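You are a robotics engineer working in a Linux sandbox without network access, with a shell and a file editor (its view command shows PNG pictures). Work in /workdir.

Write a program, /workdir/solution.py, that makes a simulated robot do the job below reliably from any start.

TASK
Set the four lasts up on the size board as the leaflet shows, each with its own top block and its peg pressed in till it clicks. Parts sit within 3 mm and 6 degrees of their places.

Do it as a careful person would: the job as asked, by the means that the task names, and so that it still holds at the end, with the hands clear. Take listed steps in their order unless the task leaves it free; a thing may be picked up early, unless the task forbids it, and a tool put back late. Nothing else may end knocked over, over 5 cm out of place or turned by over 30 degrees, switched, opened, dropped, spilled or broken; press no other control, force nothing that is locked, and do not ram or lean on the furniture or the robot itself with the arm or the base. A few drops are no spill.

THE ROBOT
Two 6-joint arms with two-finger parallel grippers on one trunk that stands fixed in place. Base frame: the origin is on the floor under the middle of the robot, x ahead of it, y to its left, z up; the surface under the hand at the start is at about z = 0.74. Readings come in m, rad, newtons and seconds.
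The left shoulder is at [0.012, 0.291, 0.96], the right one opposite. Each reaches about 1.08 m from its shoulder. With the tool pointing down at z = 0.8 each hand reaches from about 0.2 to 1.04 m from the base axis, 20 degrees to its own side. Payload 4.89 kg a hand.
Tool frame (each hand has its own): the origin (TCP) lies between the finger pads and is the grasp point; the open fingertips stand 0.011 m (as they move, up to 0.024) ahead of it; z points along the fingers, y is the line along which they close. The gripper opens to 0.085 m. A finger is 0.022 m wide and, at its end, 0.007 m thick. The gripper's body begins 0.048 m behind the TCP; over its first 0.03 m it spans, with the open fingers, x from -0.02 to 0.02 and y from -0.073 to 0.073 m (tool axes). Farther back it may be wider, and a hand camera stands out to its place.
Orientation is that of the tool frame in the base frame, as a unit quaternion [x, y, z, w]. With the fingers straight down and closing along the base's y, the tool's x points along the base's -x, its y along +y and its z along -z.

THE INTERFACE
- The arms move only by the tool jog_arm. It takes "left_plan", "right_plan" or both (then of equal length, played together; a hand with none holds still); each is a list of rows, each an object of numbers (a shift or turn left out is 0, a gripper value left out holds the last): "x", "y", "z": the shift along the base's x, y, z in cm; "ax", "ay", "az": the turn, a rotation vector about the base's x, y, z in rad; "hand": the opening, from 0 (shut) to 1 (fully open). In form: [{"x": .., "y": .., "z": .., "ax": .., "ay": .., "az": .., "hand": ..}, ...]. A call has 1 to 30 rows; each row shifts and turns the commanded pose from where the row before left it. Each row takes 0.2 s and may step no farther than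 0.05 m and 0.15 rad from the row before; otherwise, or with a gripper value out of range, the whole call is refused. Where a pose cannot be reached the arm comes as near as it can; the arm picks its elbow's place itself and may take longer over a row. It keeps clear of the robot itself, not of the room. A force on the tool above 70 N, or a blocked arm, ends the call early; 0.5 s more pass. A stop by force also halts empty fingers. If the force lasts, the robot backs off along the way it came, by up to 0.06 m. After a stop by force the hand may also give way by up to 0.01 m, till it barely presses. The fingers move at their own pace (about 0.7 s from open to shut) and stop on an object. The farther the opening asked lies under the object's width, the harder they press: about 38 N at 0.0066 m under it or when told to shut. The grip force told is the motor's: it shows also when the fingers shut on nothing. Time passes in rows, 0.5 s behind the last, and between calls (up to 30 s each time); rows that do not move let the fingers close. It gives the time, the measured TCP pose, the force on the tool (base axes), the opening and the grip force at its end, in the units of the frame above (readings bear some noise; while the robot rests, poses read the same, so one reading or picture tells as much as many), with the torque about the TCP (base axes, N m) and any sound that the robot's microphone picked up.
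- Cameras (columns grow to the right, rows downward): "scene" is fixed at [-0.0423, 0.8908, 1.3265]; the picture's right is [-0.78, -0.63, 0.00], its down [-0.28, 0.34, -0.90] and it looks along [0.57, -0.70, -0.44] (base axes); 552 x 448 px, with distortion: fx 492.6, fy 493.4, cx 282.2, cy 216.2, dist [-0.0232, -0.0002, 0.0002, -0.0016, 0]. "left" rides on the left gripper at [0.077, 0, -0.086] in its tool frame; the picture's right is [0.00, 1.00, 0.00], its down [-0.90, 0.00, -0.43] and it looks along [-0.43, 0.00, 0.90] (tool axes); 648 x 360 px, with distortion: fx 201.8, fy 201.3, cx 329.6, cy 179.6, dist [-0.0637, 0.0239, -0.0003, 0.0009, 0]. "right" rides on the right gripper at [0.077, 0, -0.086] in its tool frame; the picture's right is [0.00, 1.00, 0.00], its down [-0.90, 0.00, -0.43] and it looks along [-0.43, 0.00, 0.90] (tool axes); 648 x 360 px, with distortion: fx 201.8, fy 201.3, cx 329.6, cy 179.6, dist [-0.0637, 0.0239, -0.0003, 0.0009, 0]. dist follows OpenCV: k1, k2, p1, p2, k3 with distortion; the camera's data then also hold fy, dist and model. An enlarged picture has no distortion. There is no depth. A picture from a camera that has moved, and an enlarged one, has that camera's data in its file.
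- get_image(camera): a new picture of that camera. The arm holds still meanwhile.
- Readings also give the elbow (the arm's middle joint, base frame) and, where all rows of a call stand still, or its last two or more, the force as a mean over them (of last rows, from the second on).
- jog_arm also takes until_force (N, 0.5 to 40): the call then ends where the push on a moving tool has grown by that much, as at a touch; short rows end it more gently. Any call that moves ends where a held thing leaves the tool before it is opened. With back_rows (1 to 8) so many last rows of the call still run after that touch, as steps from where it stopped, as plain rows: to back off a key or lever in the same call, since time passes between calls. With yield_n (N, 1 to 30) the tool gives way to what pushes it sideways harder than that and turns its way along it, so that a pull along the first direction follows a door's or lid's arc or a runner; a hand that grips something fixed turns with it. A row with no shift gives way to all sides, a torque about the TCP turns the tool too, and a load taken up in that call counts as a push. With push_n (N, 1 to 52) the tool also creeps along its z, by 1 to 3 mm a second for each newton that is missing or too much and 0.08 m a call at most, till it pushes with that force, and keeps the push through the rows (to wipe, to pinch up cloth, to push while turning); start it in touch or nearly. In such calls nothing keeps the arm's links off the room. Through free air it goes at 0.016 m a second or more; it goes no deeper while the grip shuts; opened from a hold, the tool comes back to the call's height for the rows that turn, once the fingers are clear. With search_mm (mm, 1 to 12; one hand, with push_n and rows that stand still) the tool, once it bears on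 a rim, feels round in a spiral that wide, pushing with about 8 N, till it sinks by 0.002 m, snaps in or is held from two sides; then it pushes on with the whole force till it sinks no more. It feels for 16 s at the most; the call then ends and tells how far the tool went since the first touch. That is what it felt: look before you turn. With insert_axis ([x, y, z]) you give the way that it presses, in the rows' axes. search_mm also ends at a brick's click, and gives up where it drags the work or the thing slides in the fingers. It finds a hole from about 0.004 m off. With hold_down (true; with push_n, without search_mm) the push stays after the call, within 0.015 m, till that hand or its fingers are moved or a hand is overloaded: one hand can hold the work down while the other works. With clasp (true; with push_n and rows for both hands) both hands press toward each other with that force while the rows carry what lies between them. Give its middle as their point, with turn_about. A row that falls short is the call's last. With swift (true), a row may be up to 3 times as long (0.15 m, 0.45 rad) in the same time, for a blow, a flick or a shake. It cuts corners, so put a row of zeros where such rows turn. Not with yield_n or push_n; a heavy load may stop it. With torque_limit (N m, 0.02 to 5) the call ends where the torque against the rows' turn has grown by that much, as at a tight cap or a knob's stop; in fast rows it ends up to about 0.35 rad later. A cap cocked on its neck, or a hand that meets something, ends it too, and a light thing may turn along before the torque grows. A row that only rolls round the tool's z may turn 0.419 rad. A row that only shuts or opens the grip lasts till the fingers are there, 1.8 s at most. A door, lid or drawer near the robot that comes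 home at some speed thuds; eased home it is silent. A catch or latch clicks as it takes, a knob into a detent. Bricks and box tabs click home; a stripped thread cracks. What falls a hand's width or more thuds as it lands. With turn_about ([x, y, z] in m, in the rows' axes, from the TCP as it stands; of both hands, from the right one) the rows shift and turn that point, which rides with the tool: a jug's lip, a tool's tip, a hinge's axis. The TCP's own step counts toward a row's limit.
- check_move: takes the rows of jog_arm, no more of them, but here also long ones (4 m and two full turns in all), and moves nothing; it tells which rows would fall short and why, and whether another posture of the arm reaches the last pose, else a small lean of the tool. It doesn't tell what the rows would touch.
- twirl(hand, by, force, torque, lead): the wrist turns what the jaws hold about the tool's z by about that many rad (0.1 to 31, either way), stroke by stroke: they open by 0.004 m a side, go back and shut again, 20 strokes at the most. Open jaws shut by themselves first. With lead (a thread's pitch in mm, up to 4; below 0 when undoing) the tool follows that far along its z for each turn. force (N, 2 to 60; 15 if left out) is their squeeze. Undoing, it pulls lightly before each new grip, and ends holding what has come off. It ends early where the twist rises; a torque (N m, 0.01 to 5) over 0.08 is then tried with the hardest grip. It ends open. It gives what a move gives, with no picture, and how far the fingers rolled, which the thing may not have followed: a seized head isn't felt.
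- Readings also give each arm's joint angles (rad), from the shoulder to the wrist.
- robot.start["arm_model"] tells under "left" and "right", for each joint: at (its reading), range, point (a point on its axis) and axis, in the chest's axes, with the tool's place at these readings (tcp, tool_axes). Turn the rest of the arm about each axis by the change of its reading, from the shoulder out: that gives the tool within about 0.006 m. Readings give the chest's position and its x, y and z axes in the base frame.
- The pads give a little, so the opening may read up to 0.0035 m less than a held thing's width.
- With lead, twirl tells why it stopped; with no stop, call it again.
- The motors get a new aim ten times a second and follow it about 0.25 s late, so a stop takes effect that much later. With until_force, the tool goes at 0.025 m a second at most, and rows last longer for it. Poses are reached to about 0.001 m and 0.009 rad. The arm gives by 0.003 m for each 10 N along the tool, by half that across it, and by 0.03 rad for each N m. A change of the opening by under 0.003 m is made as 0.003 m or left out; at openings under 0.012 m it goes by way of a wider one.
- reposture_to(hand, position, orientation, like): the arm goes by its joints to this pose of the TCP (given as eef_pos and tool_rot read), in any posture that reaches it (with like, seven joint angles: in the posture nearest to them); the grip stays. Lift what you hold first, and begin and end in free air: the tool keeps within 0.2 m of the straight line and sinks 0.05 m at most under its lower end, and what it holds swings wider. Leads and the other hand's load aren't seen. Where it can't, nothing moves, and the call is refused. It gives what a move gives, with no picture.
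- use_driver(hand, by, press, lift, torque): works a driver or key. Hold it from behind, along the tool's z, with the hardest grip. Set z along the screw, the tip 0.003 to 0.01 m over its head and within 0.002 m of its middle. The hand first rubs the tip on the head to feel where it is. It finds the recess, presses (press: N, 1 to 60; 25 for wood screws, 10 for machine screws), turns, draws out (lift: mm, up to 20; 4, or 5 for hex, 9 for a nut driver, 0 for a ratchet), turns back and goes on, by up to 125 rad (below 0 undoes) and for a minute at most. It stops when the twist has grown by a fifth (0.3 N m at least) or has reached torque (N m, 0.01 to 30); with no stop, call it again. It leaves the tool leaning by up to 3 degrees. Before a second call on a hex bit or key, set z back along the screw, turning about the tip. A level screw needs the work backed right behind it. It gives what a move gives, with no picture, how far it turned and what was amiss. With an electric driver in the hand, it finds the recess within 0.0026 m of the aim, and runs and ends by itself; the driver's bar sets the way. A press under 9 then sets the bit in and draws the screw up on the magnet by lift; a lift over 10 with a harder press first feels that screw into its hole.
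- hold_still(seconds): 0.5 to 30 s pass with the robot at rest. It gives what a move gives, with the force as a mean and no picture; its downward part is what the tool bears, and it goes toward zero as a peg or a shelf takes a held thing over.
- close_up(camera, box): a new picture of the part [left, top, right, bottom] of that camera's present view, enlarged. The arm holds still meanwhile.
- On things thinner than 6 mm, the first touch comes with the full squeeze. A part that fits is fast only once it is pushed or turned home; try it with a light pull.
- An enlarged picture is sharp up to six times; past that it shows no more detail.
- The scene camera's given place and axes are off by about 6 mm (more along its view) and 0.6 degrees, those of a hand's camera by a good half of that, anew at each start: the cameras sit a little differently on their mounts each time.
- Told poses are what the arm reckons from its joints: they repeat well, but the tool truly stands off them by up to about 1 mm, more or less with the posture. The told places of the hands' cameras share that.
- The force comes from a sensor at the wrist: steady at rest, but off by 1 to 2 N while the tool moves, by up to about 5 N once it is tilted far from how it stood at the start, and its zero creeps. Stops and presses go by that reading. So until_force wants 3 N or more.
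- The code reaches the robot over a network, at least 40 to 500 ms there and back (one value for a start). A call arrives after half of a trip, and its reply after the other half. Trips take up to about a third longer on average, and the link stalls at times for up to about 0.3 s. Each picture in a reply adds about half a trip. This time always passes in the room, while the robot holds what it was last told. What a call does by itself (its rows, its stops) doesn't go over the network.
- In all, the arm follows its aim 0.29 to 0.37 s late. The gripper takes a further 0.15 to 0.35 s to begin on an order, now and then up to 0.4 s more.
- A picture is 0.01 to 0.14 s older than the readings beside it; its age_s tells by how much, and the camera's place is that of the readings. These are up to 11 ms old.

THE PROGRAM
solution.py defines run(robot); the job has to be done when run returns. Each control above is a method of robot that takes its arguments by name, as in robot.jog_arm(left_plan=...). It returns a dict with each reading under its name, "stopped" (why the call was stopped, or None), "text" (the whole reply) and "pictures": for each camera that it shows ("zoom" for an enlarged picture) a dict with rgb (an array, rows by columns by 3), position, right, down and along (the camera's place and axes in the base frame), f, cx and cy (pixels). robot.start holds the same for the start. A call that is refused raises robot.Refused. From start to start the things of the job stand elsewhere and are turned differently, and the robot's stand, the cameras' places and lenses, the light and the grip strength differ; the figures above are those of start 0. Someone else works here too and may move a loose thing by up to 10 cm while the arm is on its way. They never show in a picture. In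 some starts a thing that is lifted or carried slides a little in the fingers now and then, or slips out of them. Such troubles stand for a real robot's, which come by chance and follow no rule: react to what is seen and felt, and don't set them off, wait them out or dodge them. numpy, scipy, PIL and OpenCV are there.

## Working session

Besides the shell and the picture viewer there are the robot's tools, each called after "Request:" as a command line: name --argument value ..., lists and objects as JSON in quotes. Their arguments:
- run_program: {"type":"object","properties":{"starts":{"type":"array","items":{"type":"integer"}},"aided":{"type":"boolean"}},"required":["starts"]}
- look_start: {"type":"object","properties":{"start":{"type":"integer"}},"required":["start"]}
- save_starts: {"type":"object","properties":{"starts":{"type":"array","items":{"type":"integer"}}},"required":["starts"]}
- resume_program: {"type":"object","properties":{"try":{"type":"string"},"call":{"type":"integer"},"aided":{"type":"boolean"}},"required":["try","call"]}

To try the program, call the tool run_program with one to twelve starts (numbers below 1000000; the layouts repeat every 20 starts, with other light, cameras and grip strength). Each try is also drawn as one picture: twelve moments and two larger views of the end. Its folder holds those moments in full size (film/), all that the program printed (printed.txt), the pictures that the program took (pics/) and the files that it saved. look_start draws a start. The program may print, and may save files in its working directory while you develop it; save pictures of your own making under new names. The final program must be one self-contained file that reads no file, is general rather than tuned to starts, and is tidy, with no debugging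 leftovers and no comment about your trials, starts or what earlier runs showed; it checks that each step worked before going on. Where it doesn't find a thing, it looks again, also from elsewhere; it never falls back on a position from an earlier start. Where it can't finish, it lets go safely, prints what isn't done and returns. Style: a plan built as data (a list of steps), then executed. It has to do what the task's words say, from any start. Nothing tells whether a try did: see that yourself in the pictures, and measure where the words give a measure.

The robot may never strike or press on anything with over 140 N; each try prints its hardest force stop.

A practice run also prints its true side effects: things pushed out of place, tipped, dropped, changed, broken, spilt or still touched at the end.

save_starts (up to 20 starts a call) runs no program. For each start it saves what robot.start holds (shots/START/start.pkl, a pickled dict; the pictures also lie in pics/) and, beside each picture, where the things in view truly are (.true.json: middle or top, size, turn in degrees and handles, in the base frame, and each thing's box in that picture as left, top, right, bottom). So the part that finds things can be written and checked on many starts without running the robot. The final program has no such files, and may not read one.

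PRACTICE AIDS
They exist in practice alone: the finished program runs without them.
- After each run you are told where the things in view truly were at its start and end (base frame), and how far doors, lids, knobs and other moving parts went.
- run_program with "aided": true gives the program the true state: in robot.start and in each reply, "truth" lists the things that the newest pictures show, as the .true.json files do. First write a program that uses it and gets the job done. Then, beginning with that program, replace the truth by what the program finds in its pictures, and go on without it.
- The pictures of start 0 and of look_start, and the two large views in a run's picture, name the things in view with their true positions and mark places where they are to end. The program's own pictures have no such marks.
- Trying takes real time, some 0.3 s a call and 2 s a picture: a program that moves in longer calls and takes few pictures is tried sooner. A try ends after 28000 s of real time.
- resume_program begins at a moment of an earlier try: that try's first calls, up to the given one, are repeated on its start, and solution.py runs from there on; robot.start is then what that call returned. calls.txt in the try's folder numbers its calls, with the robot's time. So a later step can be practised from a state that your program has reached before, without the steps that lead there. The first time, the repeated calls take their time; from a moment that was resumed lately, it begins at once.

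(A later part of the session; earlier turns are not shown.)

```bash
cd /workdir && cat src/c_view.py src/d_fit.py
```

```text
# ---------------------------------------------------------------- pictures

TABLE_COLOUR = np.array([100, 84.5, 73])


def soft(value, threshold, width):
    return np.clip((value - threshold) / width + 0.5, 0, 1)


def disc_kernel(size):
    return cv2.getStructuringElement(cv2.MORPH_ELLIPSE, (size, size))


def colour_balance(view):
    """The gains that give the bare table, which fills the upper part of a wide view, its own colour."""
    width, height = view.size
    return TABLE_COLOUR / np.median(view.rgb[:height // 2, width // 8:-width // 8], axis=(0, 1))


class View:
    """An undistorted picture with its camera's pose, and maps (cues) of what its pixels show."""

    def __init__(self, picture, mount=np.eye(4), balance=(1, 1, 1)):
        axes = np.stack([picture[key] for key in ("right", "down", "along")], axis=1)
        self.told = frame(picture["position"], Rotation.from_matrix(axes).as_matrix())
        self.pose = self.told @ mount
        self.f, self.middle = picture["f"], np.array([picture["cx"], picture["cy"]])
        self.rgb = cv2.GaussianBlur(picture["rgb"].astype(np.float32), (0, 0), 0.7)
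        self.size = np.array(self.rgb.shape[1::-1])
        self.balance = np.float32(balance)
        self.tool, self.fingers = np.eye(4), ()
        self.cues = {}

    @property
    def eye(self):
        return self.pose[:3, 3]

    def depth(self, points):
        return (points - self.eye) @ self.pose[:3, 2]

    def project(self, points):
        local = (points - self.eye) @ self.pose[:3, :3]
        return self.middle + self.f * local[..., :2] / np.maximum(local[..., 2:], 0.01)

    def on_plane(self, pixels, height):
        flat = (np.asarray(pixels) - self.middle) / self.f
        rays = flat @ self.pose[:3, :2].T + self.pose[:3, 2]
        return self.eye + rays * (height - self.eye[2]) / np.minimum(rays[..., 2:], -0.05)

    def shows(self, pixels):
        return np.all((pixels > 2) & (pixels < self.size - 3), axis=-1)

    def behind_hand(self, points):
        back = inverse(self.tool)
        eye = place(back, self.eye)
        rays = place(back, points) - eye + 1e-9
        hidden = np.zeros(len(points), bool)
        for low, high in self.fingers:
            near, far = np.sort([(low - MM - eye) / rays, (high + MM - eye) / rays], axis=0)
            hidden |= (near.max(axis=1) < np.minimum(far.min(axis=1), 1)) & (far.min(axis=1) > 0)
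        return hidden

    def pick(self, image, pixels):
        whole = np.clip(np.rint(pixels), 0, self.size - 1).astype(int)
        return image[whole[..., 1], whole[..., 0]]

    def sample(self, image, pixels):
        return cv2.remap(image, np.float32(pixels), None, cv2.INTER_LINEAR, borderMode=cv2.BORDER_REPLICATE)

    def patches(self, name):
        """The connected patches in which a cue is strong: the middle and the number of pixels of each."""
        masks = [np.uint8(self.cue(name) > 0.5)]
        if name == "white":    # a white head and its bright shaft run together; opening parts them
            size = int(1.2 * HEAD_RADIUS * self.f / np.linalg.norm(self.on_plane(self.size / 2, TABLE) - self.eye)) | 1
            masks.append(cv2.morphologyEx(masks[0], cv2.MORPH_OPEN, disc_kernel(size)))
        found = []
        for mask in masks:
            _, _, stats, middles = cv2.connectedComponentsWithStats(mask)
            found += [(middle, count) for middle, count in zip(middles[1:], stats[1:, cv2.CC_STAT_AREA])
                      if count >= 12 and not any(np.linalg.norm(middle - other) < 2 for other, _ in found)]
        return found

    def cue(self, name):
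        if not self.cues:
            r, g, b = np.moveaxis(np.log(self.rgb * self.balance + 6), 2, 0)
            light = (r + g + b) / 3
            spread = np.maximum(np.maximum(r, g), b) - np.minimum(np.minimum(r, g), b)
            self.cues = {
                "light": light * 1.5,
                "green": soft(np.minimum(g - r, g - b), 0.13, 0.2),
                "red": soft(np.minimum(r - g, r - b), 0.62, 0.25),
                "blue": soft(np.minimum(b - r, (b - g) * 1.5), 0.35, 0.25),
                "yellow": soft(g - b, 0.72, 0.25) * soft(r - g, -0.08, 0.1) * soft(g - r, -0.42, 0.1),
                "white": soft(-spread, -0.15, 0.1) * soft(light, 4.88, 0.2),
                "paper": soft(-spread, -0.19, 0.1) * soft(light, np.percentile(light[::4, ::4], 96) - 0.28, 0.1),
                "steel": soft(-spread, -0.19, 0.1),
                "wood": soft(g - b, 0.24, 0.1) * soft(r - g, 0.05, 0.1),
            }
        return self.cues[name]

    def outline(self, shape, pose, spacing):
        """The shape's visible lines: points, their pixels, outward normals in the picture, cues,
        and whether each is on the silhouette."""
        eye = place(inverse(pose), self.eye)
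        edge, fraction = shape.rim(eye, spacing)
        start, end = np.moveaxis(shape.points[shape.edges[edge]], 1, 0)
        points, tangents = start + fraction[:, None] * (end - start), unit(end - start)
        cues = shape.paints[shape.own_face[edge]]
        outward = unit(np.cross(eye - points, tangents))
        keep = shape.rimmed & ~shape.hides(eye, points - 0.7 * MM * outward + 3 * (points - eye), 0)
        points, tangents, cues, rim_count = points[keep], tangents[keep], cues[keep], keep.sum()
        if shape.marks:
            spots, along, normals, names = shape.marks
            keep = (np.einsum("ij,ij->i", normals, unit(eye - spots)) > 0.2) | ~normals.any(axis=1)
            keep &= ~shape.hides(eye, spots) & (np.linalg.norm(np.cross(along, unit(eye - spots)), axis=1) > 0.4)
            points, tangents, cues = (np.concatenate(pair) for pair in (
                (points, spots[keep]), (tangents, along[keep]), (cues, names[keep])))
        pixels = self.project(place(pose, points))
        run = unit(self.project(place(pose, points + MM * tangents)) - pixels)
        return points, pixels, np.stack([-run[:, 1], run[:, 0]], axis=1), cues, np.arange(len(cues)) < rim_count

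    def trace(self, pixels, normals, cues, reach):
        """For each pixel, how far along its normal the cue's edge lies (nan where there is none)."""
        steps = np.arange(-int(reach) - 4, int(reach) + 5)
        lines = pixels[:, None] + steps[None, :, None] * normals[:, None]
        colours = self.sample(self.rgb, lines)
        fall = np.zeros((len(pixels), len(steps) - 6))
        for name in set(cues):
            rows = cues == name
            if name in ("shade", "paper", "steel", "white", "wood"):
                logs = np.log(colours[rows] + 10)
                fall[rows] = 2.5 * np.abs(logs[:, 1:-5] + logs[:, 2:-4] - logs[:, 4:-2] - logs[:, 5:-1]).max(axis=2) / 2
                if name == "steel":    # its own edge is faint, and the edge of a glint has steel outside it, too
                    fall[rows] = np.minimum(1.5 * fall[rows], 1 - 0.6 * self.sample(self.cue(name), lines[rows])[:, 5:-1] + 0.01 * fall[rows])
            else:
                value = self.sample(self.cue(name), lines[rows])
                fall[rows] = (value[:, :-6] + value[:, 1:-5] + value[:, 2:-4]
                              - value[:, 4:-2] - value[:, 5:-1] - value[:, 6:]) / 3
        peak = (fall[:, 1:-1] >= fall[:, :-2]) & (fall[:, 1:-1] >= fall[:, 2:])
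        merit = np.minimum(fall[:, 1:-1], 1) * peak * (1 - 0.5 * (steps[4:-4] / (reach + 1)) ** 2)
        best, rows = merit.argmax(axis=1) + 4, np.arange(len(pixels))
        around = colours[rows[:, None], best[:, None] + np.arange(-3, 4)]
        change = around[:, 0] - around[:, -1]
        share = np.einsum("nkc,nc->nk", around - around[:, -1:], change) / ((change ** 2).sum(axis=1)[:, None] + 1)
        offset = steps[best] + np.clip(share, 0, 1).sum(axis=1) - 3.5
        found = (merit.max(axis=1) > 0.3) & self.shows(pixels + offset[:, None] * normals)
        return np.where(found, offset, np.nan)


# ---------------------------------------------------------------- fitting shapes to pictures

Edges = namedtuple("Edges", "points misses slopes slack expected seen pixel")


class Fit(namedtuple("Fit", "pose score seen", defaults=(None, 0, 0))):
    """score: the share of a shape's lines in sight that lie on an edge; seen: how many outlines' worth were in sight."""

    @property
    def worth(self):
        return self.score * min(self.seen / 1.5, 1) ** 0.3


def freedom(shifts, turns, axes=np.eye(3), lever=np.zeros(3)):
    """The twists that a fit may use: how far a thing may lie off along and about each of the axes.

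    lever leads from the point about which it turns to its centre.
    """
    turns = np.diag(turns) @ axes.T
    return np.block([[np.diag(shifts) @ axes.T, np.zeros((3, 3))], [np.cross(turns, lever), turns]])


ON_TABLE = freedom((0.03, 0.03, 0), (0, 0, 0.5))
NEARLY_THERE = freedom((2 * MM, 2 * MM, 0), (0, 0, 0.01))
ANY_WAY = freedom((0.02, 0.02, 0.01), (0.3, 0.3, 0.5))


def behind(view, points, things):
    """Which of the points lie behind one of the things."""
    hidden = np.zeros(len(points), bool)
    for thing in things:
        back = inverse(thing.pose)
        eye, local = place(back, view.eye), place(back, points)
        near = np.linalg.norm(np.cross(unit(local - eye), thing.shape.centre - eye), axis=1) < thing.shape.radius
        if near.any():
            hidden[near] |= thing.shape.hides(eye, local[near])
    return hidden


def match_edges(view, shape, pose, reach, others=()):
    """Pairs the shape's lines with the picture's edges within reach. One green thing shows against
    another by its shade alone; an edge of shade need not show at all, and one of steel may not."""
    pixel = max(view.depth(place(pose, shape.centre)), 0.05) / view.f
    points, pixels, normals, cues, on_rim = view.outline(shape, pose, max(3 * pixel, shape.radius / 28))
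    points = place(pose, points)
    beyond = view.eye + 3 * (points + MM * normals @ view.pose[:3, :2].T - view.eye)
    green = [thing for thing in others if "green" in thing.shape.paints and "green" in shape.paints]
    cues = np.where(on_rim & behind(view, beyond, green), "shade", cues)
    keep = view.shows(pixels) & ~view.behind_hand(points) & ~behind(view, points, others)
    seen, offsets = keep.sum() / max(len(keep), 1), np.full(len(keep), np.nan)
    if keep.any():
        offsets[keep] = view.trace(pixels[keep], normals[keep], cues[keep], max(reach / pixel, 2))
    expected = np.select([~keep, ~np.isnan(offsets), cues == "shade", cues == "steel"], [0, 1, 0, 0.4], 1).sum()
    keep &= ~np.isnan(offsets)
    slant = np.einsum("ij,ij->i", normals, pixels - view.middle) / view.f
    slopes = normals @ view.pose[:3, :2].T - slant[:, None] * view.pose[:3, 2]
    misses, slack = offsets * view.depth(points) / view.f, np.where(cues == "steel", 1.5 * MM, 0.7 * MM)
    return Edges(points[keep], misses[keep], slopes[keep], slack[keep], expected, seen, pixel)


def robust_solve(jacobian, misses, scale, so_far, trust):
    """The step, in units of the prior, that best closes the misses.

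    Outliers count little, and all the misses together count as trust independent ones.
    """
    step = np.zeros(jacobian.shape[1])
    for width in (2 * scale, scale, scale, 0.6 * scale):
        weights = (1 + ((misses - jacobian @ step) / width) ** 2) ** -1.5 / (0.3 * MM) ** 2 * min(1, trust / len(misses))
        weighted = jacobian.T * weights
        step = np.linalg.solve(weighted @ jacobian + np.eye(len(step)), weighted @ misses - so_far)
    return step


def fit(shape, pose, views, twists, reaches, others):
    """Moves the shape onto the edges in the views, looking for them within one reach after another."""
    so_far = np.zeros(len(twists))
    for reach in reaches:
        centre = place(pose, shape.centre)
        matches = [match_edges(view, shape, pose, reach, others) for view in views]
        points, misses, slopes, slack = (np.concatenate([match[k] for match in matches]) for k in range(4))
        if len(misses) < 8:
            return Fit(pose)
        pixel = max(match.pixel for match in matches)
        jacobian = np.c_[slopes, np.cross(points - centre, slopes)] @ twists.T
        step = robust_solve(jacobian, misses, max(reach / 2, pixel), so_far, 20)
        so_far += step
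        twist = step @ twists
        pose = shifted(turned(pose, twist[3:], centre), twist[:3])
    close = np.abs(misses - jacobian @ step) < np.maximum(slack, 1.2 * pixel)
    return Fit(pose, close.sum() / (sum(match.expected for match in matches) + 3), sum(match.seen for match in matches))


def calibrate(shape, pose, views):
    """From views of a fixed shape: its pose, and the camera's true pose in its told one."""
    mount, so_far = np.eye(4), np.zeros(12)
    spread = np.r_[0.03, 0.03, 0, 0, 0, 0.2, 3 * [6 * MM], 3 * [0.01]]
    for reach in MM * np.array([12, 10, 6, 4, 2, 1.5, 1.5]):
        centre, rows, misses, expected = place(pose, shape.centre), [], [], 0
        for view in views:
            view.pose = view.told @ mount
            edges = match_edges(view, shape, pose, reach)
            points, slopes, axes = edges.points, edges.slopes, view.pose[:3, :3]
            rows.append(np.c_[slopes, np.cross(points - centre, slopes),
                              -slopes @ axes, -np.cross(points - view.eye, slopes) @ axes] * spread)
            misses.append(edges.misses)
            expected += edges.expected
        misses = np.concatenate(misses)
        if len(misses) < 100:
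            return Fit(pose), mount
        step = robust_solve(np.vstack(rows), misses, max(reach / 2, MM), so_far, 60)
        so_far += step
        step = step * spread
        pose = shifted(turned(pose, step[3:6], centre), step[:3])
        mount = mount @ frame(step[6:9], turn(step[9:]))
    return Fit(pose, np.sum(np.abs(misses) < 1.2 * MM) / expected, 1.0), mount


def guesses(view, shape, paint, rest, others=()):
    """Likely poses of a shape at rest, from the patches of one of its paints: (likeness, pose) each."""
    spins = frame(), *(frame(rotation=turn(angle * Z)) for angle in np.radians(np.arange(5, 360, 5)))
    poses = np.array(spins) @ rest
    skins, normals = (np.einsum("yij,nj->yni", poses[:, :3, :3], vectors)
                      for vectors in (shape.skin, shape.normals[shape.skin_face]))
    skins += poses[:, None, :3, 3]
    paints = shape.paints[shape.skin_face]
    height = skins[0, paints == paint, 2].mean()

    def footprint(origins, name):
        """Where the skin points of one paint fall in the picture, and how many pixels each covers."""
        points = skins[:, paints == name] + origins[:, None]
        facing = np.maximum(np.einsum("ynd,ynd->yn", normals[:, paints == name], view.eye - points), 1e-6)
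        return view.project(points), facing * view.f ** 2 / np.abs(view.depth(points)) ** 3 * shape.areas.sum() / len(paints)

    found = []
    for middle, count in view.patches(paint):
        spot = view.on_plane(middle, height)
        origins = (spot - skins[:, paints == paint].mean(axis=1)) * (1, 1, 0)
        pixels, areas = footprint(origins, paint)
        if not areas.sum(axis=1).min() / 4 < count < 2 * areas.sum(axis=1).max() or behind(view, spot[None], others)[0]:
            continue
        for _ in range(2):
            origins += spot - view.on_plane(np.einsum("yn,ynd->yd", areas, pixels) / areas.sum(axis=1)[:, None], height)
            pixels, areas = footprint(origins, paint)
        likeness = np.ones(len(poses))
        for name in set(paints):
            pixels, areas = footprint(origins, name)
            covered = (np.where(view.shows(pixels), view.pick(view.cue(name), pixels), 0.4) * areas).sum(axis=1)
            unexplained = (name == paint) * np.maximum(count - covered, 0)
            likeness *= 0.1 + (covered + 0.01 * count) / (areas.sum(axis=1) + unexplained + 0.014 * count)
        peaks = np.flatnonzero(likeness >= np.maximum(np.roll(likeness, 1), np.roll(likeness, -1)))
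        found += [(likeness[k], shifted(poses[k], origins[k])) for k in peaks[np.argsort(-likeness[peaks])][:4]]
    return found
```

```bash
cd /workdir && cat src/e_arm.py src/f_things.py src/g_parts.py
```

```text
# ---------------------------------------------------------------- one arm

class Setback(Exception):
    """Something did not go as planned; the step is to be looked at and tried again."""


ROLL_LIMIT, STRETCH_LIMIT, FLATTEST = 2.9, 0.985, -0.4
ROW_SHIFT, ROW_TURN, MOST_ROWS = 0.045, 0.14, 30
TOUCH, GIVE = 6, 0.3 * MM    # the force of a touch, and how far the arm gives for each newton


class Arm:
    """An arm with its hand and hand camera: where it is, what it can reach, and its plain moves."""

    def __init__(self, robot, side):
        self.robot, self.side, self.outward = robot, side, 1 if side == "left" else -1
        model = robot.start["arm_model"][side]
        joints, across = np.add(model["point"], robot.start["chest position"]), np.array(model["axis"][1])
        self.base, self.offset = joints[0], (joints[6] - joints[0]) @ across
        self.span = np.linalg.norm(np.cross(np.diff(joints[[1, 3, 4]], axis=0), across), axis=1).sum()
        self.wrist_link = abs((joints[6] - joints[5]) @ model["axis"][5])
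        self.tool_link = abs(np.subtract(model["tcp"], model["point"][5]) @ model["axis"][6])
        self.clicks = 0    # how many have been heard during its moves
        self.note(robot.start)
        self.wide = View(robot.start["pictures"][side])
        self.lens_readings = [inverse(self.pose) @ self.wide.told]
        self.mount, self.balance = np.eye(4), colour_balance(self.wide)
        self.load = self.hold = None    # the part in the hand, and its pose in the tool frame

    def note(self, reply):
        self.reply = reply
        self.pose = frame(reply[self.side + "_eef_pos"], Rotation.from_quat(reply[self.side + "_tool_rot"]).as_matrix())
        self.opening = max(reply[self.side + "_opening"], 0)
        self.force = np.array(reply.get(self.side + "_mean force", reply[self.side + "_contact_force"]))
        self.clicks += any(word in reply["text"].partition("heard:")[2] for word in ("snap", "click"))

    # reach

    def wrist(self, position, axis):
        """The wrist's centre, the direction of the link that leads to it, and the elbow's axis."""
        centre = position - self.tool_link * axis
        x, y, _ = centre - self.base
        azimuth = math.atan2(y, x) - math.asin(self.offset / max(math.hypot(x, y), abs(self.offset)))
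        cosine, sine = math.cos(azimuth), math.sin(azimuth)
        link = np.array([-axis[2] * cosine, -axis[2] * sine, axis[0] * cosine + axis[1] * sine])
        return centre, link / (math.hypot(*link) or 1), np.array([-sine, cosine, 0])

    def wrist_corners(self, pose):
        centre, ahead, across = self.wrist(pose[:3, 3], pose[:3, 2])
        return centre - self.wrist_link * ahead - self.offset * np.array([[0], [0.5], [1]]) * across

    def roll(self, pose):
        ahead = self.wrist(pose[:3, 3], pose[:3, 2])[1]
        return math.atan2(-ahead @ pose[:3, 1], -ahead @ pose[:3, 0])

    def rolled(self, position, axis, roll):
        ahead = self.wrist(position, axis)[1]
        x = -np.cos(roll) * ahead - np.sin(roll) * np.cross(ahead, axis)
        return frame(position, np.stack([x, np.cross(axis, x), axis], axis=1))

    def stretch(self, pose):
        return math.dist(self.wrist_corners(pose)[-1], self.base) / self.span

    def intrusion(self, pose):
        """How far the wrist or the hand lies in the space that the robot needs for its trunk and shoulders."""
        hand, own, other = pose[:2, 3], self.base[:2], self.base[:2] * (1, -1)
        wrist = hand - self.tool_link * pose[:2, 2]
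        return max(0, 0.17 - wrist[0], 0.29 - math.dist(wrist, own), 0.38 - math.dist(wrist, other),
                   0.22 - hand[0], 0.22 - math.dist(hand, own), 0.3 - math.dist(hand, other))

    def reaches(self, pose):
        return (pose[2, 2] < FLATTEST and not self.intrusion(pose)
                and self.stretch(pose) < STRETCH_LIMIT and abs(self.roll(pose)) < ROLL_LIMIT)

    def body(self, pose, opening):
        """Points on the hand and the wrist."""
        return np.vstack([place(pose, hand_points(round(opening, 3))), *(self.wrist_corners(pose)[:, None] + WRIST_BALL)])

    def bulk(self, pose, opening):
        """Points on the hand, the wrist and what the hand holds."""
        body = self.body(pose, opening)
        return np.vstack([body, place(pose @ self.hold, self.load.shape.skin)]) if self.load else body

    def line(self, start, end, shift=ROW_SHIFT):
        """Poses from start (left out) to end, a row apart, with the wrist rolling within its range."""
        rolls, count = (self.roll(start), self.roll(end)), 0
        while True:
            count += 1 + count // 6
            poses = [self.rolled(start[:3, 3] * (1 - part) + end[:3, 3] * part,
                                 unit(start[:3, 2] * (1 - part) + end[:3, 2] * part),
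                                 rolls[0] * (1 - part) + rolls[1] * part) for part in np.linspace(0, 1, count + 1)]
            steps = np.array([difference(a, b) for a, b in zip(poses, poses[1:])])
            if np.all(np.linalg.norm(steps.reshape(-1, 2, 3), axis=2) <= (shift, ROW_TURN)):
                return poses[1:]

    # moves

    def jog(self, rows, **options):
        """Plays the rows; tells whether something stopped the hand."""
        for first in range(0, len(rows), MOST_ROWS):
            self.note(self.robot.jog_arm(**{self.side + "_plan": rows[first:first + MOST_ROWS]}, **options))
            if self.reply["stopped"]:
                return True
        return False

    def rows(self, poses):
        steps = [difference(a, b) * (100, 100, 100, 1, 1, 1) for a, b in zip([self.pose] + poses, poses)]
        return [dict(zip(("x", "y", "z", "ax", "ay", "az"), step.tolist())) for step in steps]

    def go(self, *waypoints, shift=ROW_SHIFT):
        """Through free air by way of the waypoints; it rests for a row at one that is named twice."""
        poses = [pose for leg in zip((self.pose,) + waypoints, waypoints) for pose in self.line(*leg, shift)]
        for _ in range(2):
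            if self.jog(self.rows(poses + poses[-1:])):
                break
            miss = difference(self.pose, waypoints[-1])
            if np.linalg.norm(miss[:3]) < 2.5 * MM and np.linalg.norm(miss[3:]) < 0.025:
                self.pose = waypoints[-1]    # a small step is made more exactly than it is read
                return
            if np.linalg.norm(miss[:3]) > 0.03:
                break
            poses = self.line(self.pose, waypoints[-1], shift)
        raise Setback(f"the {self.side} hand did not get where it was sent ({self.reply['stopped']})")

    def feel(self, offset, force=TOUCH, shift=5 * MM):
        """Slowly in a straight line; tells whether the hand touched something on the way."""
        count = math.ceil(np.linalg.norm(offset) / shift)
        return self.jog(count * [dict(zip("xyz", (100 * offset / count).tolist()))], until_force=force)

    def bear_down(self, force):
        """One step down, short enough not to press with more than that force."""
        self.jog(3 * [{"z": -100 * min((force - self.force[2]) * GIVE, 6 * MM) / 3}] + 2 * [{}])

    def rise(self, height):
        self.go(shifted(self.pose, height * Z), shift=0.02)

    def open_to(self, opening):
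        self.jog([{"hand": float(np.clip(opening / FULL_OPENING, 0, 1))}])

    # camera

    @property
    def lens(self):
        """The camera's told pose in the tool frame, as the mean of the readings."""
        readings = np.array(self.lens_readings)
        return frame(readings[:, :3, 3].mean(axis=0), Rotation.from_matrix(readings[:, :3, :3]).mean().as_matrix())

    def viewpoint(self, target, distance, bearing, lean=0.0):
        """The pose that shows the target clear of the fingers; the camera is on the side opposite to bearing."""
        tool = frame(rotation=turn(bearing * Z) @ turn(-lean * Y) @ DOWN)
        camera = tool @ self.lens
        return shifted(tool, target - camera[:3, 3] - distance * camera[:3, :3] @ unit(np.array([0, -0.3, 1])))

    def picture(self, points):
        """An enlarged picture of the part of the view that holds the points."""
        self.wide.pose = self.pose @ self.lens @ self.mount
        pixels = np.clip(self.wide.project(points), 0, self.wide.size)
        low, high = pixels.min(axis=0), pixels.max(axis=0)
        half = self.wide.size * np.clip(((high - low) / self.wide.size).max(), 1 / 6, 1) / 2
        middle = np.clip((low + high) / 2, half, self.wide.size - half)
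        reply = self.robot.close_up(camera=self.side, box=np.r_[middle - half, middle + half].round(1).tolist())
        view = View(reply["pictures"]["zoom"], self.mount, self.balance)
        self.lens_readings.append(inverse(self.pose) @ view.told)
        self.pose = view.tool = view.told @ inverse(self.lens)
        view.fingers = finger_boxes(self.opening)
        return view


# ---------------------------------------------------------------- the things on the table

SURE, FAIR = 0.65, 0.5    # scores of a fit


def lying(shape, down):
    """The pose in which the shape rests on z = 0, with the given side of it as near down as it will stay."""
    facets = ConvexHull(shape.points).equations
    facets = facets[facets[:, :3] @ unit(np.array(down, float)) > 0.8]
    facet = facets[np.argmax(facets[:, :3] @ shape.centre + facets[:, 3])]
    return frame(-facet[3] * Z, swing(facet[:3], -Z))


class Thing:
    """Something on the table, and where it is believed to be (pose; None while that is unknown).

    paint: the colour by which it is spotted. rests: the ways it stands on z = 0 as a rule; falls: other ways.
    """

    def __init__(self, name, shape, paint, rests=(np.eye(4),), falls=()):
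        self.name, self.shape, self.paint, self.rests, self.falls = name, shape, paint, list(rests), list(falls)
        self.seated_shape = shape    # the lines that show on it once it is in its place
        self.pose = self.last_seen = None
        self.fitted = False

    @property
    def points(self):
        return place(self.pose, self.shape.points)

    @property
    def centre(self):
        return place(self.pose, self.shape.centre)

    def surroundings(self, margin):
        """Points that frame it in a picture."""
        return (self.points[::7, None] + margin * np.vstack([np.eye(3), -np.eye(3)])).reshape(-1, 3)

    def lose(self, where):
        self.pose, self.last_seen, self.fitted = None, where, False

    def gap(self, pose, other):
        """How far apart two poses of it are, at the worst point."""
        return np.linalg.norm(place(pose, self.shape.points) - place(other, self.shape.points), axis=1).max()

    def sunk(self, pose, others):
        """The share of its surface that would lie inside the table or one of the others."""
        points = place(pose, self.shape.skin[::4])
        return np.any([points[:, 2] < TABLE - 3 * MM] + [other.shape.encloses(place(inverse(other.pose), points), 6 * MM)
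                                                         for other in others], axis=0).mean()

    def refit(self, pose, views, others, twists=ON_TABLE, reach=None, shape=None):
        """The best fit near a pose, in those of the views that show it; shape: only some of its lines."""
        points = place(pose, self.shape.skin[::10])
        views = [view for view in views if view.shows(view.project(points)).mean() > 0.2]
        if not views:
            return Fit(pose)
        reach = reach or max(self.shape.radius / 6, 5 * MM)
        return fit(shape or self.shape, pose, views, twists, np.geomspace(reach, 1.2 * MM, 7), others)

    def search(self, views, others, rests, allowed, twists=ON_TABLE, fallen=False):
        """The best fit anywhere in the views; allowed tells which poses can be."""
        solids = [other for other in others if "holder" not in other.name]
        paints = [self.paint] + ["green"] * (fallen and "green" in self.shape.paints)
        seeds = [seed for view, rest, paint in itertools.product(views, rests, paints)
                 for seed in guesses(view, self.shape, paint, rest, others)]
        tried, best = [], Fit()
        for _, pose in sorted(seeds, key=lambda seed: -seed[0]):
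            if len(tried) >= 6 + 4 * len(rests) or (best.score > 0.85 and best.seen > 0.8):
                break
            fresh = all(self.gap(pose, other) > self.shape.radius / 4 for other in tried)
            if fresh and allowed(pose) and self.sunk(pose, solids) < 0.3:
                tried.append(pose)
                found = self.refit(pose, views, others, twists)
                if found.worth > best.worth and found.seen > 0.35 and self.sunk(found.pose, solids) < 0.04:
                    best = found if allowed(found.pose) else best
        return best


# ---------------------------------------------------------------- the parts, and how each kind is handled

# held: the tool's pose in the part's frame once the fingers are shut; onto: the same as they come down
Grip = namedtuple("Grip", "held onto width cost")
LEANS = np.radians([0, 15, -15, 30, -30, 45, -45, 58, -58])


def pinches(spot, across, down, bite, width, lean):
    """The two tool poses that pinch a spot. The fingers close along across, lean from down about that
    line, and reach down by bite past the spot."""
    along = turn(lean * across) @ down
    sine, cosine = abs(np.sin(lean)), np.cos(lean)
    chord = min(bite / max(sine, 1e-6), 2 * PAD_HALF_WIDTH) / cosine
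    ahead = np.sign(lean) * np.cross(across, down)
    tip = (spot + (bite - PAD_HALF_WIDTH * sine) * down
           + (bite * sine / cosine - chord / 2 + PAD_HALF_WIDTH * cosine) * ahead)
    return [frame(tip - fingertip(width) * along, np.stack([np.cross(y, along), y, along], axis=1))
            for y in (across, -across)]


def on_table(shape, rotation):
    """The pose in which the shape, so turned, touches z = 0 and has its centre over the origin."""
    return frame(-np.r_[rotation[:2] @ shape.centre, (shape.points @ rotation[2]).min()], rotation)


class Part(Thing):
    """A thing to be fitted to another (base); seat is its place in that one's frame, and target holds
    the lines on that one by which it is aimed.

    STATIONS: where it pauses on its way in, from the place of release. AIMS: the offsets of one try after
    another. SHORT: how far above the place of release it may come to a stop. PLAY: the twists by which it
    may lie off its seat, and LEEWAY the shift and the tilt up to which it then counts as seated.
    HOLDS: spots between opposite faces (mm, on the largest size), each with the axis across them.
    """
    DRAW_BACK = 0    # how far at most it is drawn back to a stop once it is down

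    def __init__(self, name, colour, shape, base, seat, rests, falls):
        super().__init__(name, shape, colour, rests, falls)
        self.colour, self.scale, self.base, self.seat, self.target = colour, SCALE[colour], base, seat, base.shape
        self.failures = Counter()    # by arm and the grip's width in cm

    @property
    def home(self):
        """Its place, by that of the board."""
        return (self.base.home if isinstance(self.base, Part) else self.base.pose) @ self.seat

    def goals(self):
        """Its poses of release with their costs, as the planning takes them."""
        return [(self.home @ inverse(self.seat) @ pose, 0) for pose in self.releases()]

    def releases(self):
        """The poses at which the hand may let go of it, in the base's frame."""
        return [self.seat]

    def places(self):
        """The poses at which it may then come to rest."""
        return [self.seat]

    def stopovers(self):
        """For each way it can rest, upright first: that pose on z = 0 and those from which it settles
        into it, with their costs."""
        def ways(rest, angles):
            tilts = [0 * X] + [angle * axis for angle in angles for axis in (X, -X, Y, -Y)]
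            return [(on_table(self.shape, turn(tilt) @ rest[:3, :3]), 9 * np.linalg.norm(tilt)) for tilt in tilts]

        return [ways(self.rests[0], (0.3, 0.6))] + [ways(rest, (0.45, 0.9)) for rest in self.falls]

    def grips(self, pose):
        """The ways in which it can be held, as it lies at a pose."""
        return self.upright_grips() + (self.rescues(tuple(pose[2, :3].round(4))) if pose[2, 2] < 0.95 else [])

    @functools.cache
    def rescues(self, up):
        """Grips on a part that has fallen over: at one of its HOLDS, or else just across its middle."""
        grips, up, skin = [], unit(np.array(up)), np.vstack([self.shape.skin, self.shape.points])
        ways = [(self.scale * MM * np.array(spot), across, lean, 3)
                for spot, across in self.HOLDS if abs(across @ up) < 0.5 for lean in LEANS]
        ways += [(self.shape.centre + lift * up, swing(Z, up) @ turn(yaw * Z) @ X, 0, 15)
                 for yaw in np.radians(range(0, 180, 15)) for lift in (0, 10 * MM)]
        for (spot, across, lean, cost), bite in itertools.product(ways, (10 * MM, 5 * MM)):
            along = turn(lean * across) @ unit(np.cross(across, np.cross(across, up)))
            axes = np.stack([np.cross(across, along), across, along], axis=1)
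            x, y, z = ((skin - spot) @ axes).T
            y = y[(np.abs(x) < PAD_HALF_WIDTH) & (np.abs(y) < FULL_OPENING / 2) & (bite - 0.04 < z) & (z < bite)]
            if len(y) < 10 or (width := np.ptp(y)) > FULL_OPENING - 18 * MM:
                continue
            tool = frame(spot + (y.min() + width / 2) * across + (bite - fingertip(width)) * along, axes)
            shut, ajar = (place(tool, finger_points(round(width + spare, 3))) for spare in (0, 10 * MM))
            if (shut @ up).min() > (skin @ up).min() + 2 * MM and not self.shape.hides(10 * up, ajar, 0).any():
                grips += [Grip(way, way, width, cost + 100 * width - 300 * bite)
                          for way in (tool, tool @ frame(rotation=turn(np.pi * Z)))]
        return grips


class Last(Part):
    """It is aimed a little ahead and then drawn back: its toe is rounded below, but its heel would catch on the rim."""
    STATIONS = MM * np.array([(0, 0, 25), (0, 0, 12), (0, 0, 10)])
    AIMS = MM * np.array([(1.8, 0, 0), (3, 0, 0), (2.3, 1, 0), (2.3, -1, 0)])
    DRAW_BACK = 6 * MM
    SHORT, PLAY, LEEWAY = 2.2 * MM, freedom((0.01, 0.01, MM), (0.02, 0.02, 0.2)), (2.3 * MM, 0.02)
    HOLDS = (((-65, 1, 50), X), ((-65, 1, 58), X), ((-12, 12, 16), Z), ((-12, -8, 16), Z), ((-12, 2, 14), Y))

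    def __init__(self, colour, board):
        shape = last_shape(colour)
        super().__init__(f"{colour} last", colour, shape, board, pocket_pose(colour), [frame()],
                         [lying(shape, down) for down in (Y, -Y, 0.4 * X + Z)])

    @functools.cache
    def upright_grips(self):
        """Best by the waist, where it balances; else by the neck above the heel, across or lengthwise."""
        scale, wall = self.scale, self.scale * LAST_SECTIONS[NOTCH_BACK, 0]
        ways = [((wall + 24 * MM, scale * 2.7 * MM, 15 * MM), Y, 6 * MM, scale * 58 * MM, LEANS[LEANS >= 0], 0),
                ((wall - 12 * MM, scale * MM, scale * 60 * MM), Y, scale * 13 * MM, scale * 28 * MM, LEANS, 1.5 + 2 * scale ** 6),
                (scale * MM * np.array([-65, 1, 58]), X, scale * 13 * MM, scale * 55 * MM, LEANS, 7)]
        return [Grip(tool, tool, width, extra + 6 * lean ** 2 + 0.7 * (tool[0, 0] < -0.1))
                for spot, across, bite, width, leans, extra in ways for lean in leans
                for tool in pinches(np.array(spot), across, -Z, bite, width, lean)]


class Block(Part):
    """It is brought back against the last's neck, which gives way and guides it down."""
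    STATIONS = MM * np.array([(3, 0, 52), (4, 0, 21), (0, 0, 20)])
    AIMS = MM * np.array([(-1.6, 0, 0), (-2.6, 0, 0), (-2, 1, 0), (-2, -1, 0)])
    SHORT, PLAY, LEEWAY = 3 * MM, freedom((3 * MM, 3 * MM, 0), (0, 0, 0.02)), (2.8 * MM, 0.02)
    HOLDS = (((-7, 2, 40), X), ((-7, 13, 40), X), ((-7, -9, 40), X), ((-20, 2, 38), Y), ((-5, 2, 48), Y))

    def __init__(self, colour, last):
        shape, top, self.hole = block_shapes(colour)
        super().__init__(f"{colour} top block", colour, shape, last, frame(), [lying(shape, -Z)],
                         [lying(shape, down) for down in (Y, -Y, -X, X + Z)])
        self.seated_shape = top

    @functools.cache
    def upright_grips(self):
        """Across the ridge, ahead of the back face, if need be with the hand askew; or by the end faces."""
        scale, (back, _, foot), (front, *_) = self.scale, self.shape.points.min(axis=0), self.shape.points.max(axis=0)
        grips, width = [], scale * 38 * MM
        for lean, ahead in itertools.product(LEANS, MM * np.array([0, 3, 6])):
            spot = np.array([ahead - 16.5 * MM, scale * 2.6 * MM, scale * 52 * MM])
            for tool, skew in itertools.product(pinches(spot, Y, -Z, scale * 8 * MM, width, lean), (0, 0.17, -0.17)):
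                grips.append(Grip(tool, turned(tool, skew * X, spot), width,
                                  10 * lean ** 2 + 200 * ahead + 15 * abs(skew) + 0.5 * (tool[0, 0] < 0)))
        spot = np.array([(back + front) / 2, scale * 1.6 * MM, foot + 9 * MM])
        return grips + [Grip(tool, tool, front - back, 2 + 3 * lean ** 2) for lean in LEANS
                        for tool in pinches(spot, X, -Z, 6.5 * MM, front - back, lean)]


class Peg(Part):
    ENTRY = 24 * MM    # how deep the hand puts it in before letting go
    STATIONS = np.outer(ENTRY + MM * np.array([18, 7, 5]), Z)
    AIMS = MM * np.array([(0, 0, 0), (0, 0, 0), (1, 1, 0), (-1, -1, 0), (1, -1, 0), (-1, 1, 0)])
    SHORT, PLAY, LEEWAY = 12 * MM, freedom((MM, MM, 4 * MM), (0.02, 0.02, 0)), (7 * MM, 0.12)

    def __init__(self, colour, block):
        shape, self.length = peg_shape(colour), shaft_length(colour)
        super().__init__(f"{colour} peg", colour, shape, block, frame(SCALE[colour] * (PEG_HOLE + LAST_TOP * Z)),
                         [lying(shape, X), frame((HOLDER_FLOOR + self.length) * Z)],
                         [on_table(shape, turn(tilt * Y)) for tilt in (0.9, 2, np.pi)])
        self.target, self.clicked = block.hole, False

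    def lose(self, where):
        super().lose(where)
        self.clicked = False

    def gap(self, pose, other):
        axis = np.outer([HEAD_LENGTH, -self.length], Z)
        return np.linalg.norm(place(pose, axis) - place(other, axis), axis=1).max()

    def releases(self):
        return [self.seat @ frame((self.length - self.ENTRY) * Z, turn(spin * Z)) for spin in np.radians(range(0, 360, 20))]

    def places(self):
        return [shifted(self.seat, height * Z) for height in np.arange(0, self.length - 0.01, 7 * MM)]

    def stopovers(self):
        tilts = ((self.rests[0][:3, :3], 0), (turn(1.1 * Y), 3), (turn(2.1 * Y), 3), (turn(0.6 * Y), 6))
        return [[(on_table(self.shape, tilt @ turn(spin * Z)), cost)
                 for tilt, cost in tilts for spin in np.radians(range(0, 360, 30))]]

    def grips(self, pose):
        """By the head, so that the camera sees the shaft; a lying peg with a lean, to stand it up.
        Where there is no room for that, by the shaft or by the head's two faces."""
        head, width, down = HEAD_LENGTH / 2 * Z, 2 * HEAD_RADIUS, -pose[2, :3]
        sides = [turn(spin * Z) @ Y for spin in np.radians(range(0, 180, 30))]
        if down[2] < -0.7:
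            ways = [(head, across, -Z, 6.3 * MM, width, lean, 2 * lean ** 2) for across in sides for lean in LEANS[:5]]
        elif down[2] > 0.7:
            ways = [(-24 * MM * Z, across, Z, 8 * MM, 2 * SHAFT_RADIUS, lean, 0) for across in sides for lean in LEANS]
        else:
            across = unit(np.cross(down, Z))
            ways = [(head, across, down, 6.3 * MM, width, lean, 0) for lean in np.radians([0, 20, 30, 40, 50, -20, -30, -40, -50])]
            ways += [(-14 * MM * Z, across, down, 3.5 * MM, 2 * SHAFT_RADIUS, lean, 8) for lean in LEANS[:5]]
            for lean, offset in itertools.product(LEANS[:5], MM * np.array([0, 5, -5])):
                slant = turn(lean * Z) @ np.cross(Z, across)
                ways.append((head - 6 * MM * slant + offset * np.cross(slant, Z), Z, slant, 2.3 * MM, HEAD_LENGTH, 0, 8 + 100 * abs(offset)))
        return [Grip(tool, tool, width, cost + 15 * max(0.4 - angle_between(head - place(tool, CAMERA_PLACE), -Z), 0))
                for *way, width, lean, cost in ways for tool in pinches(*way, width, lean)]
```

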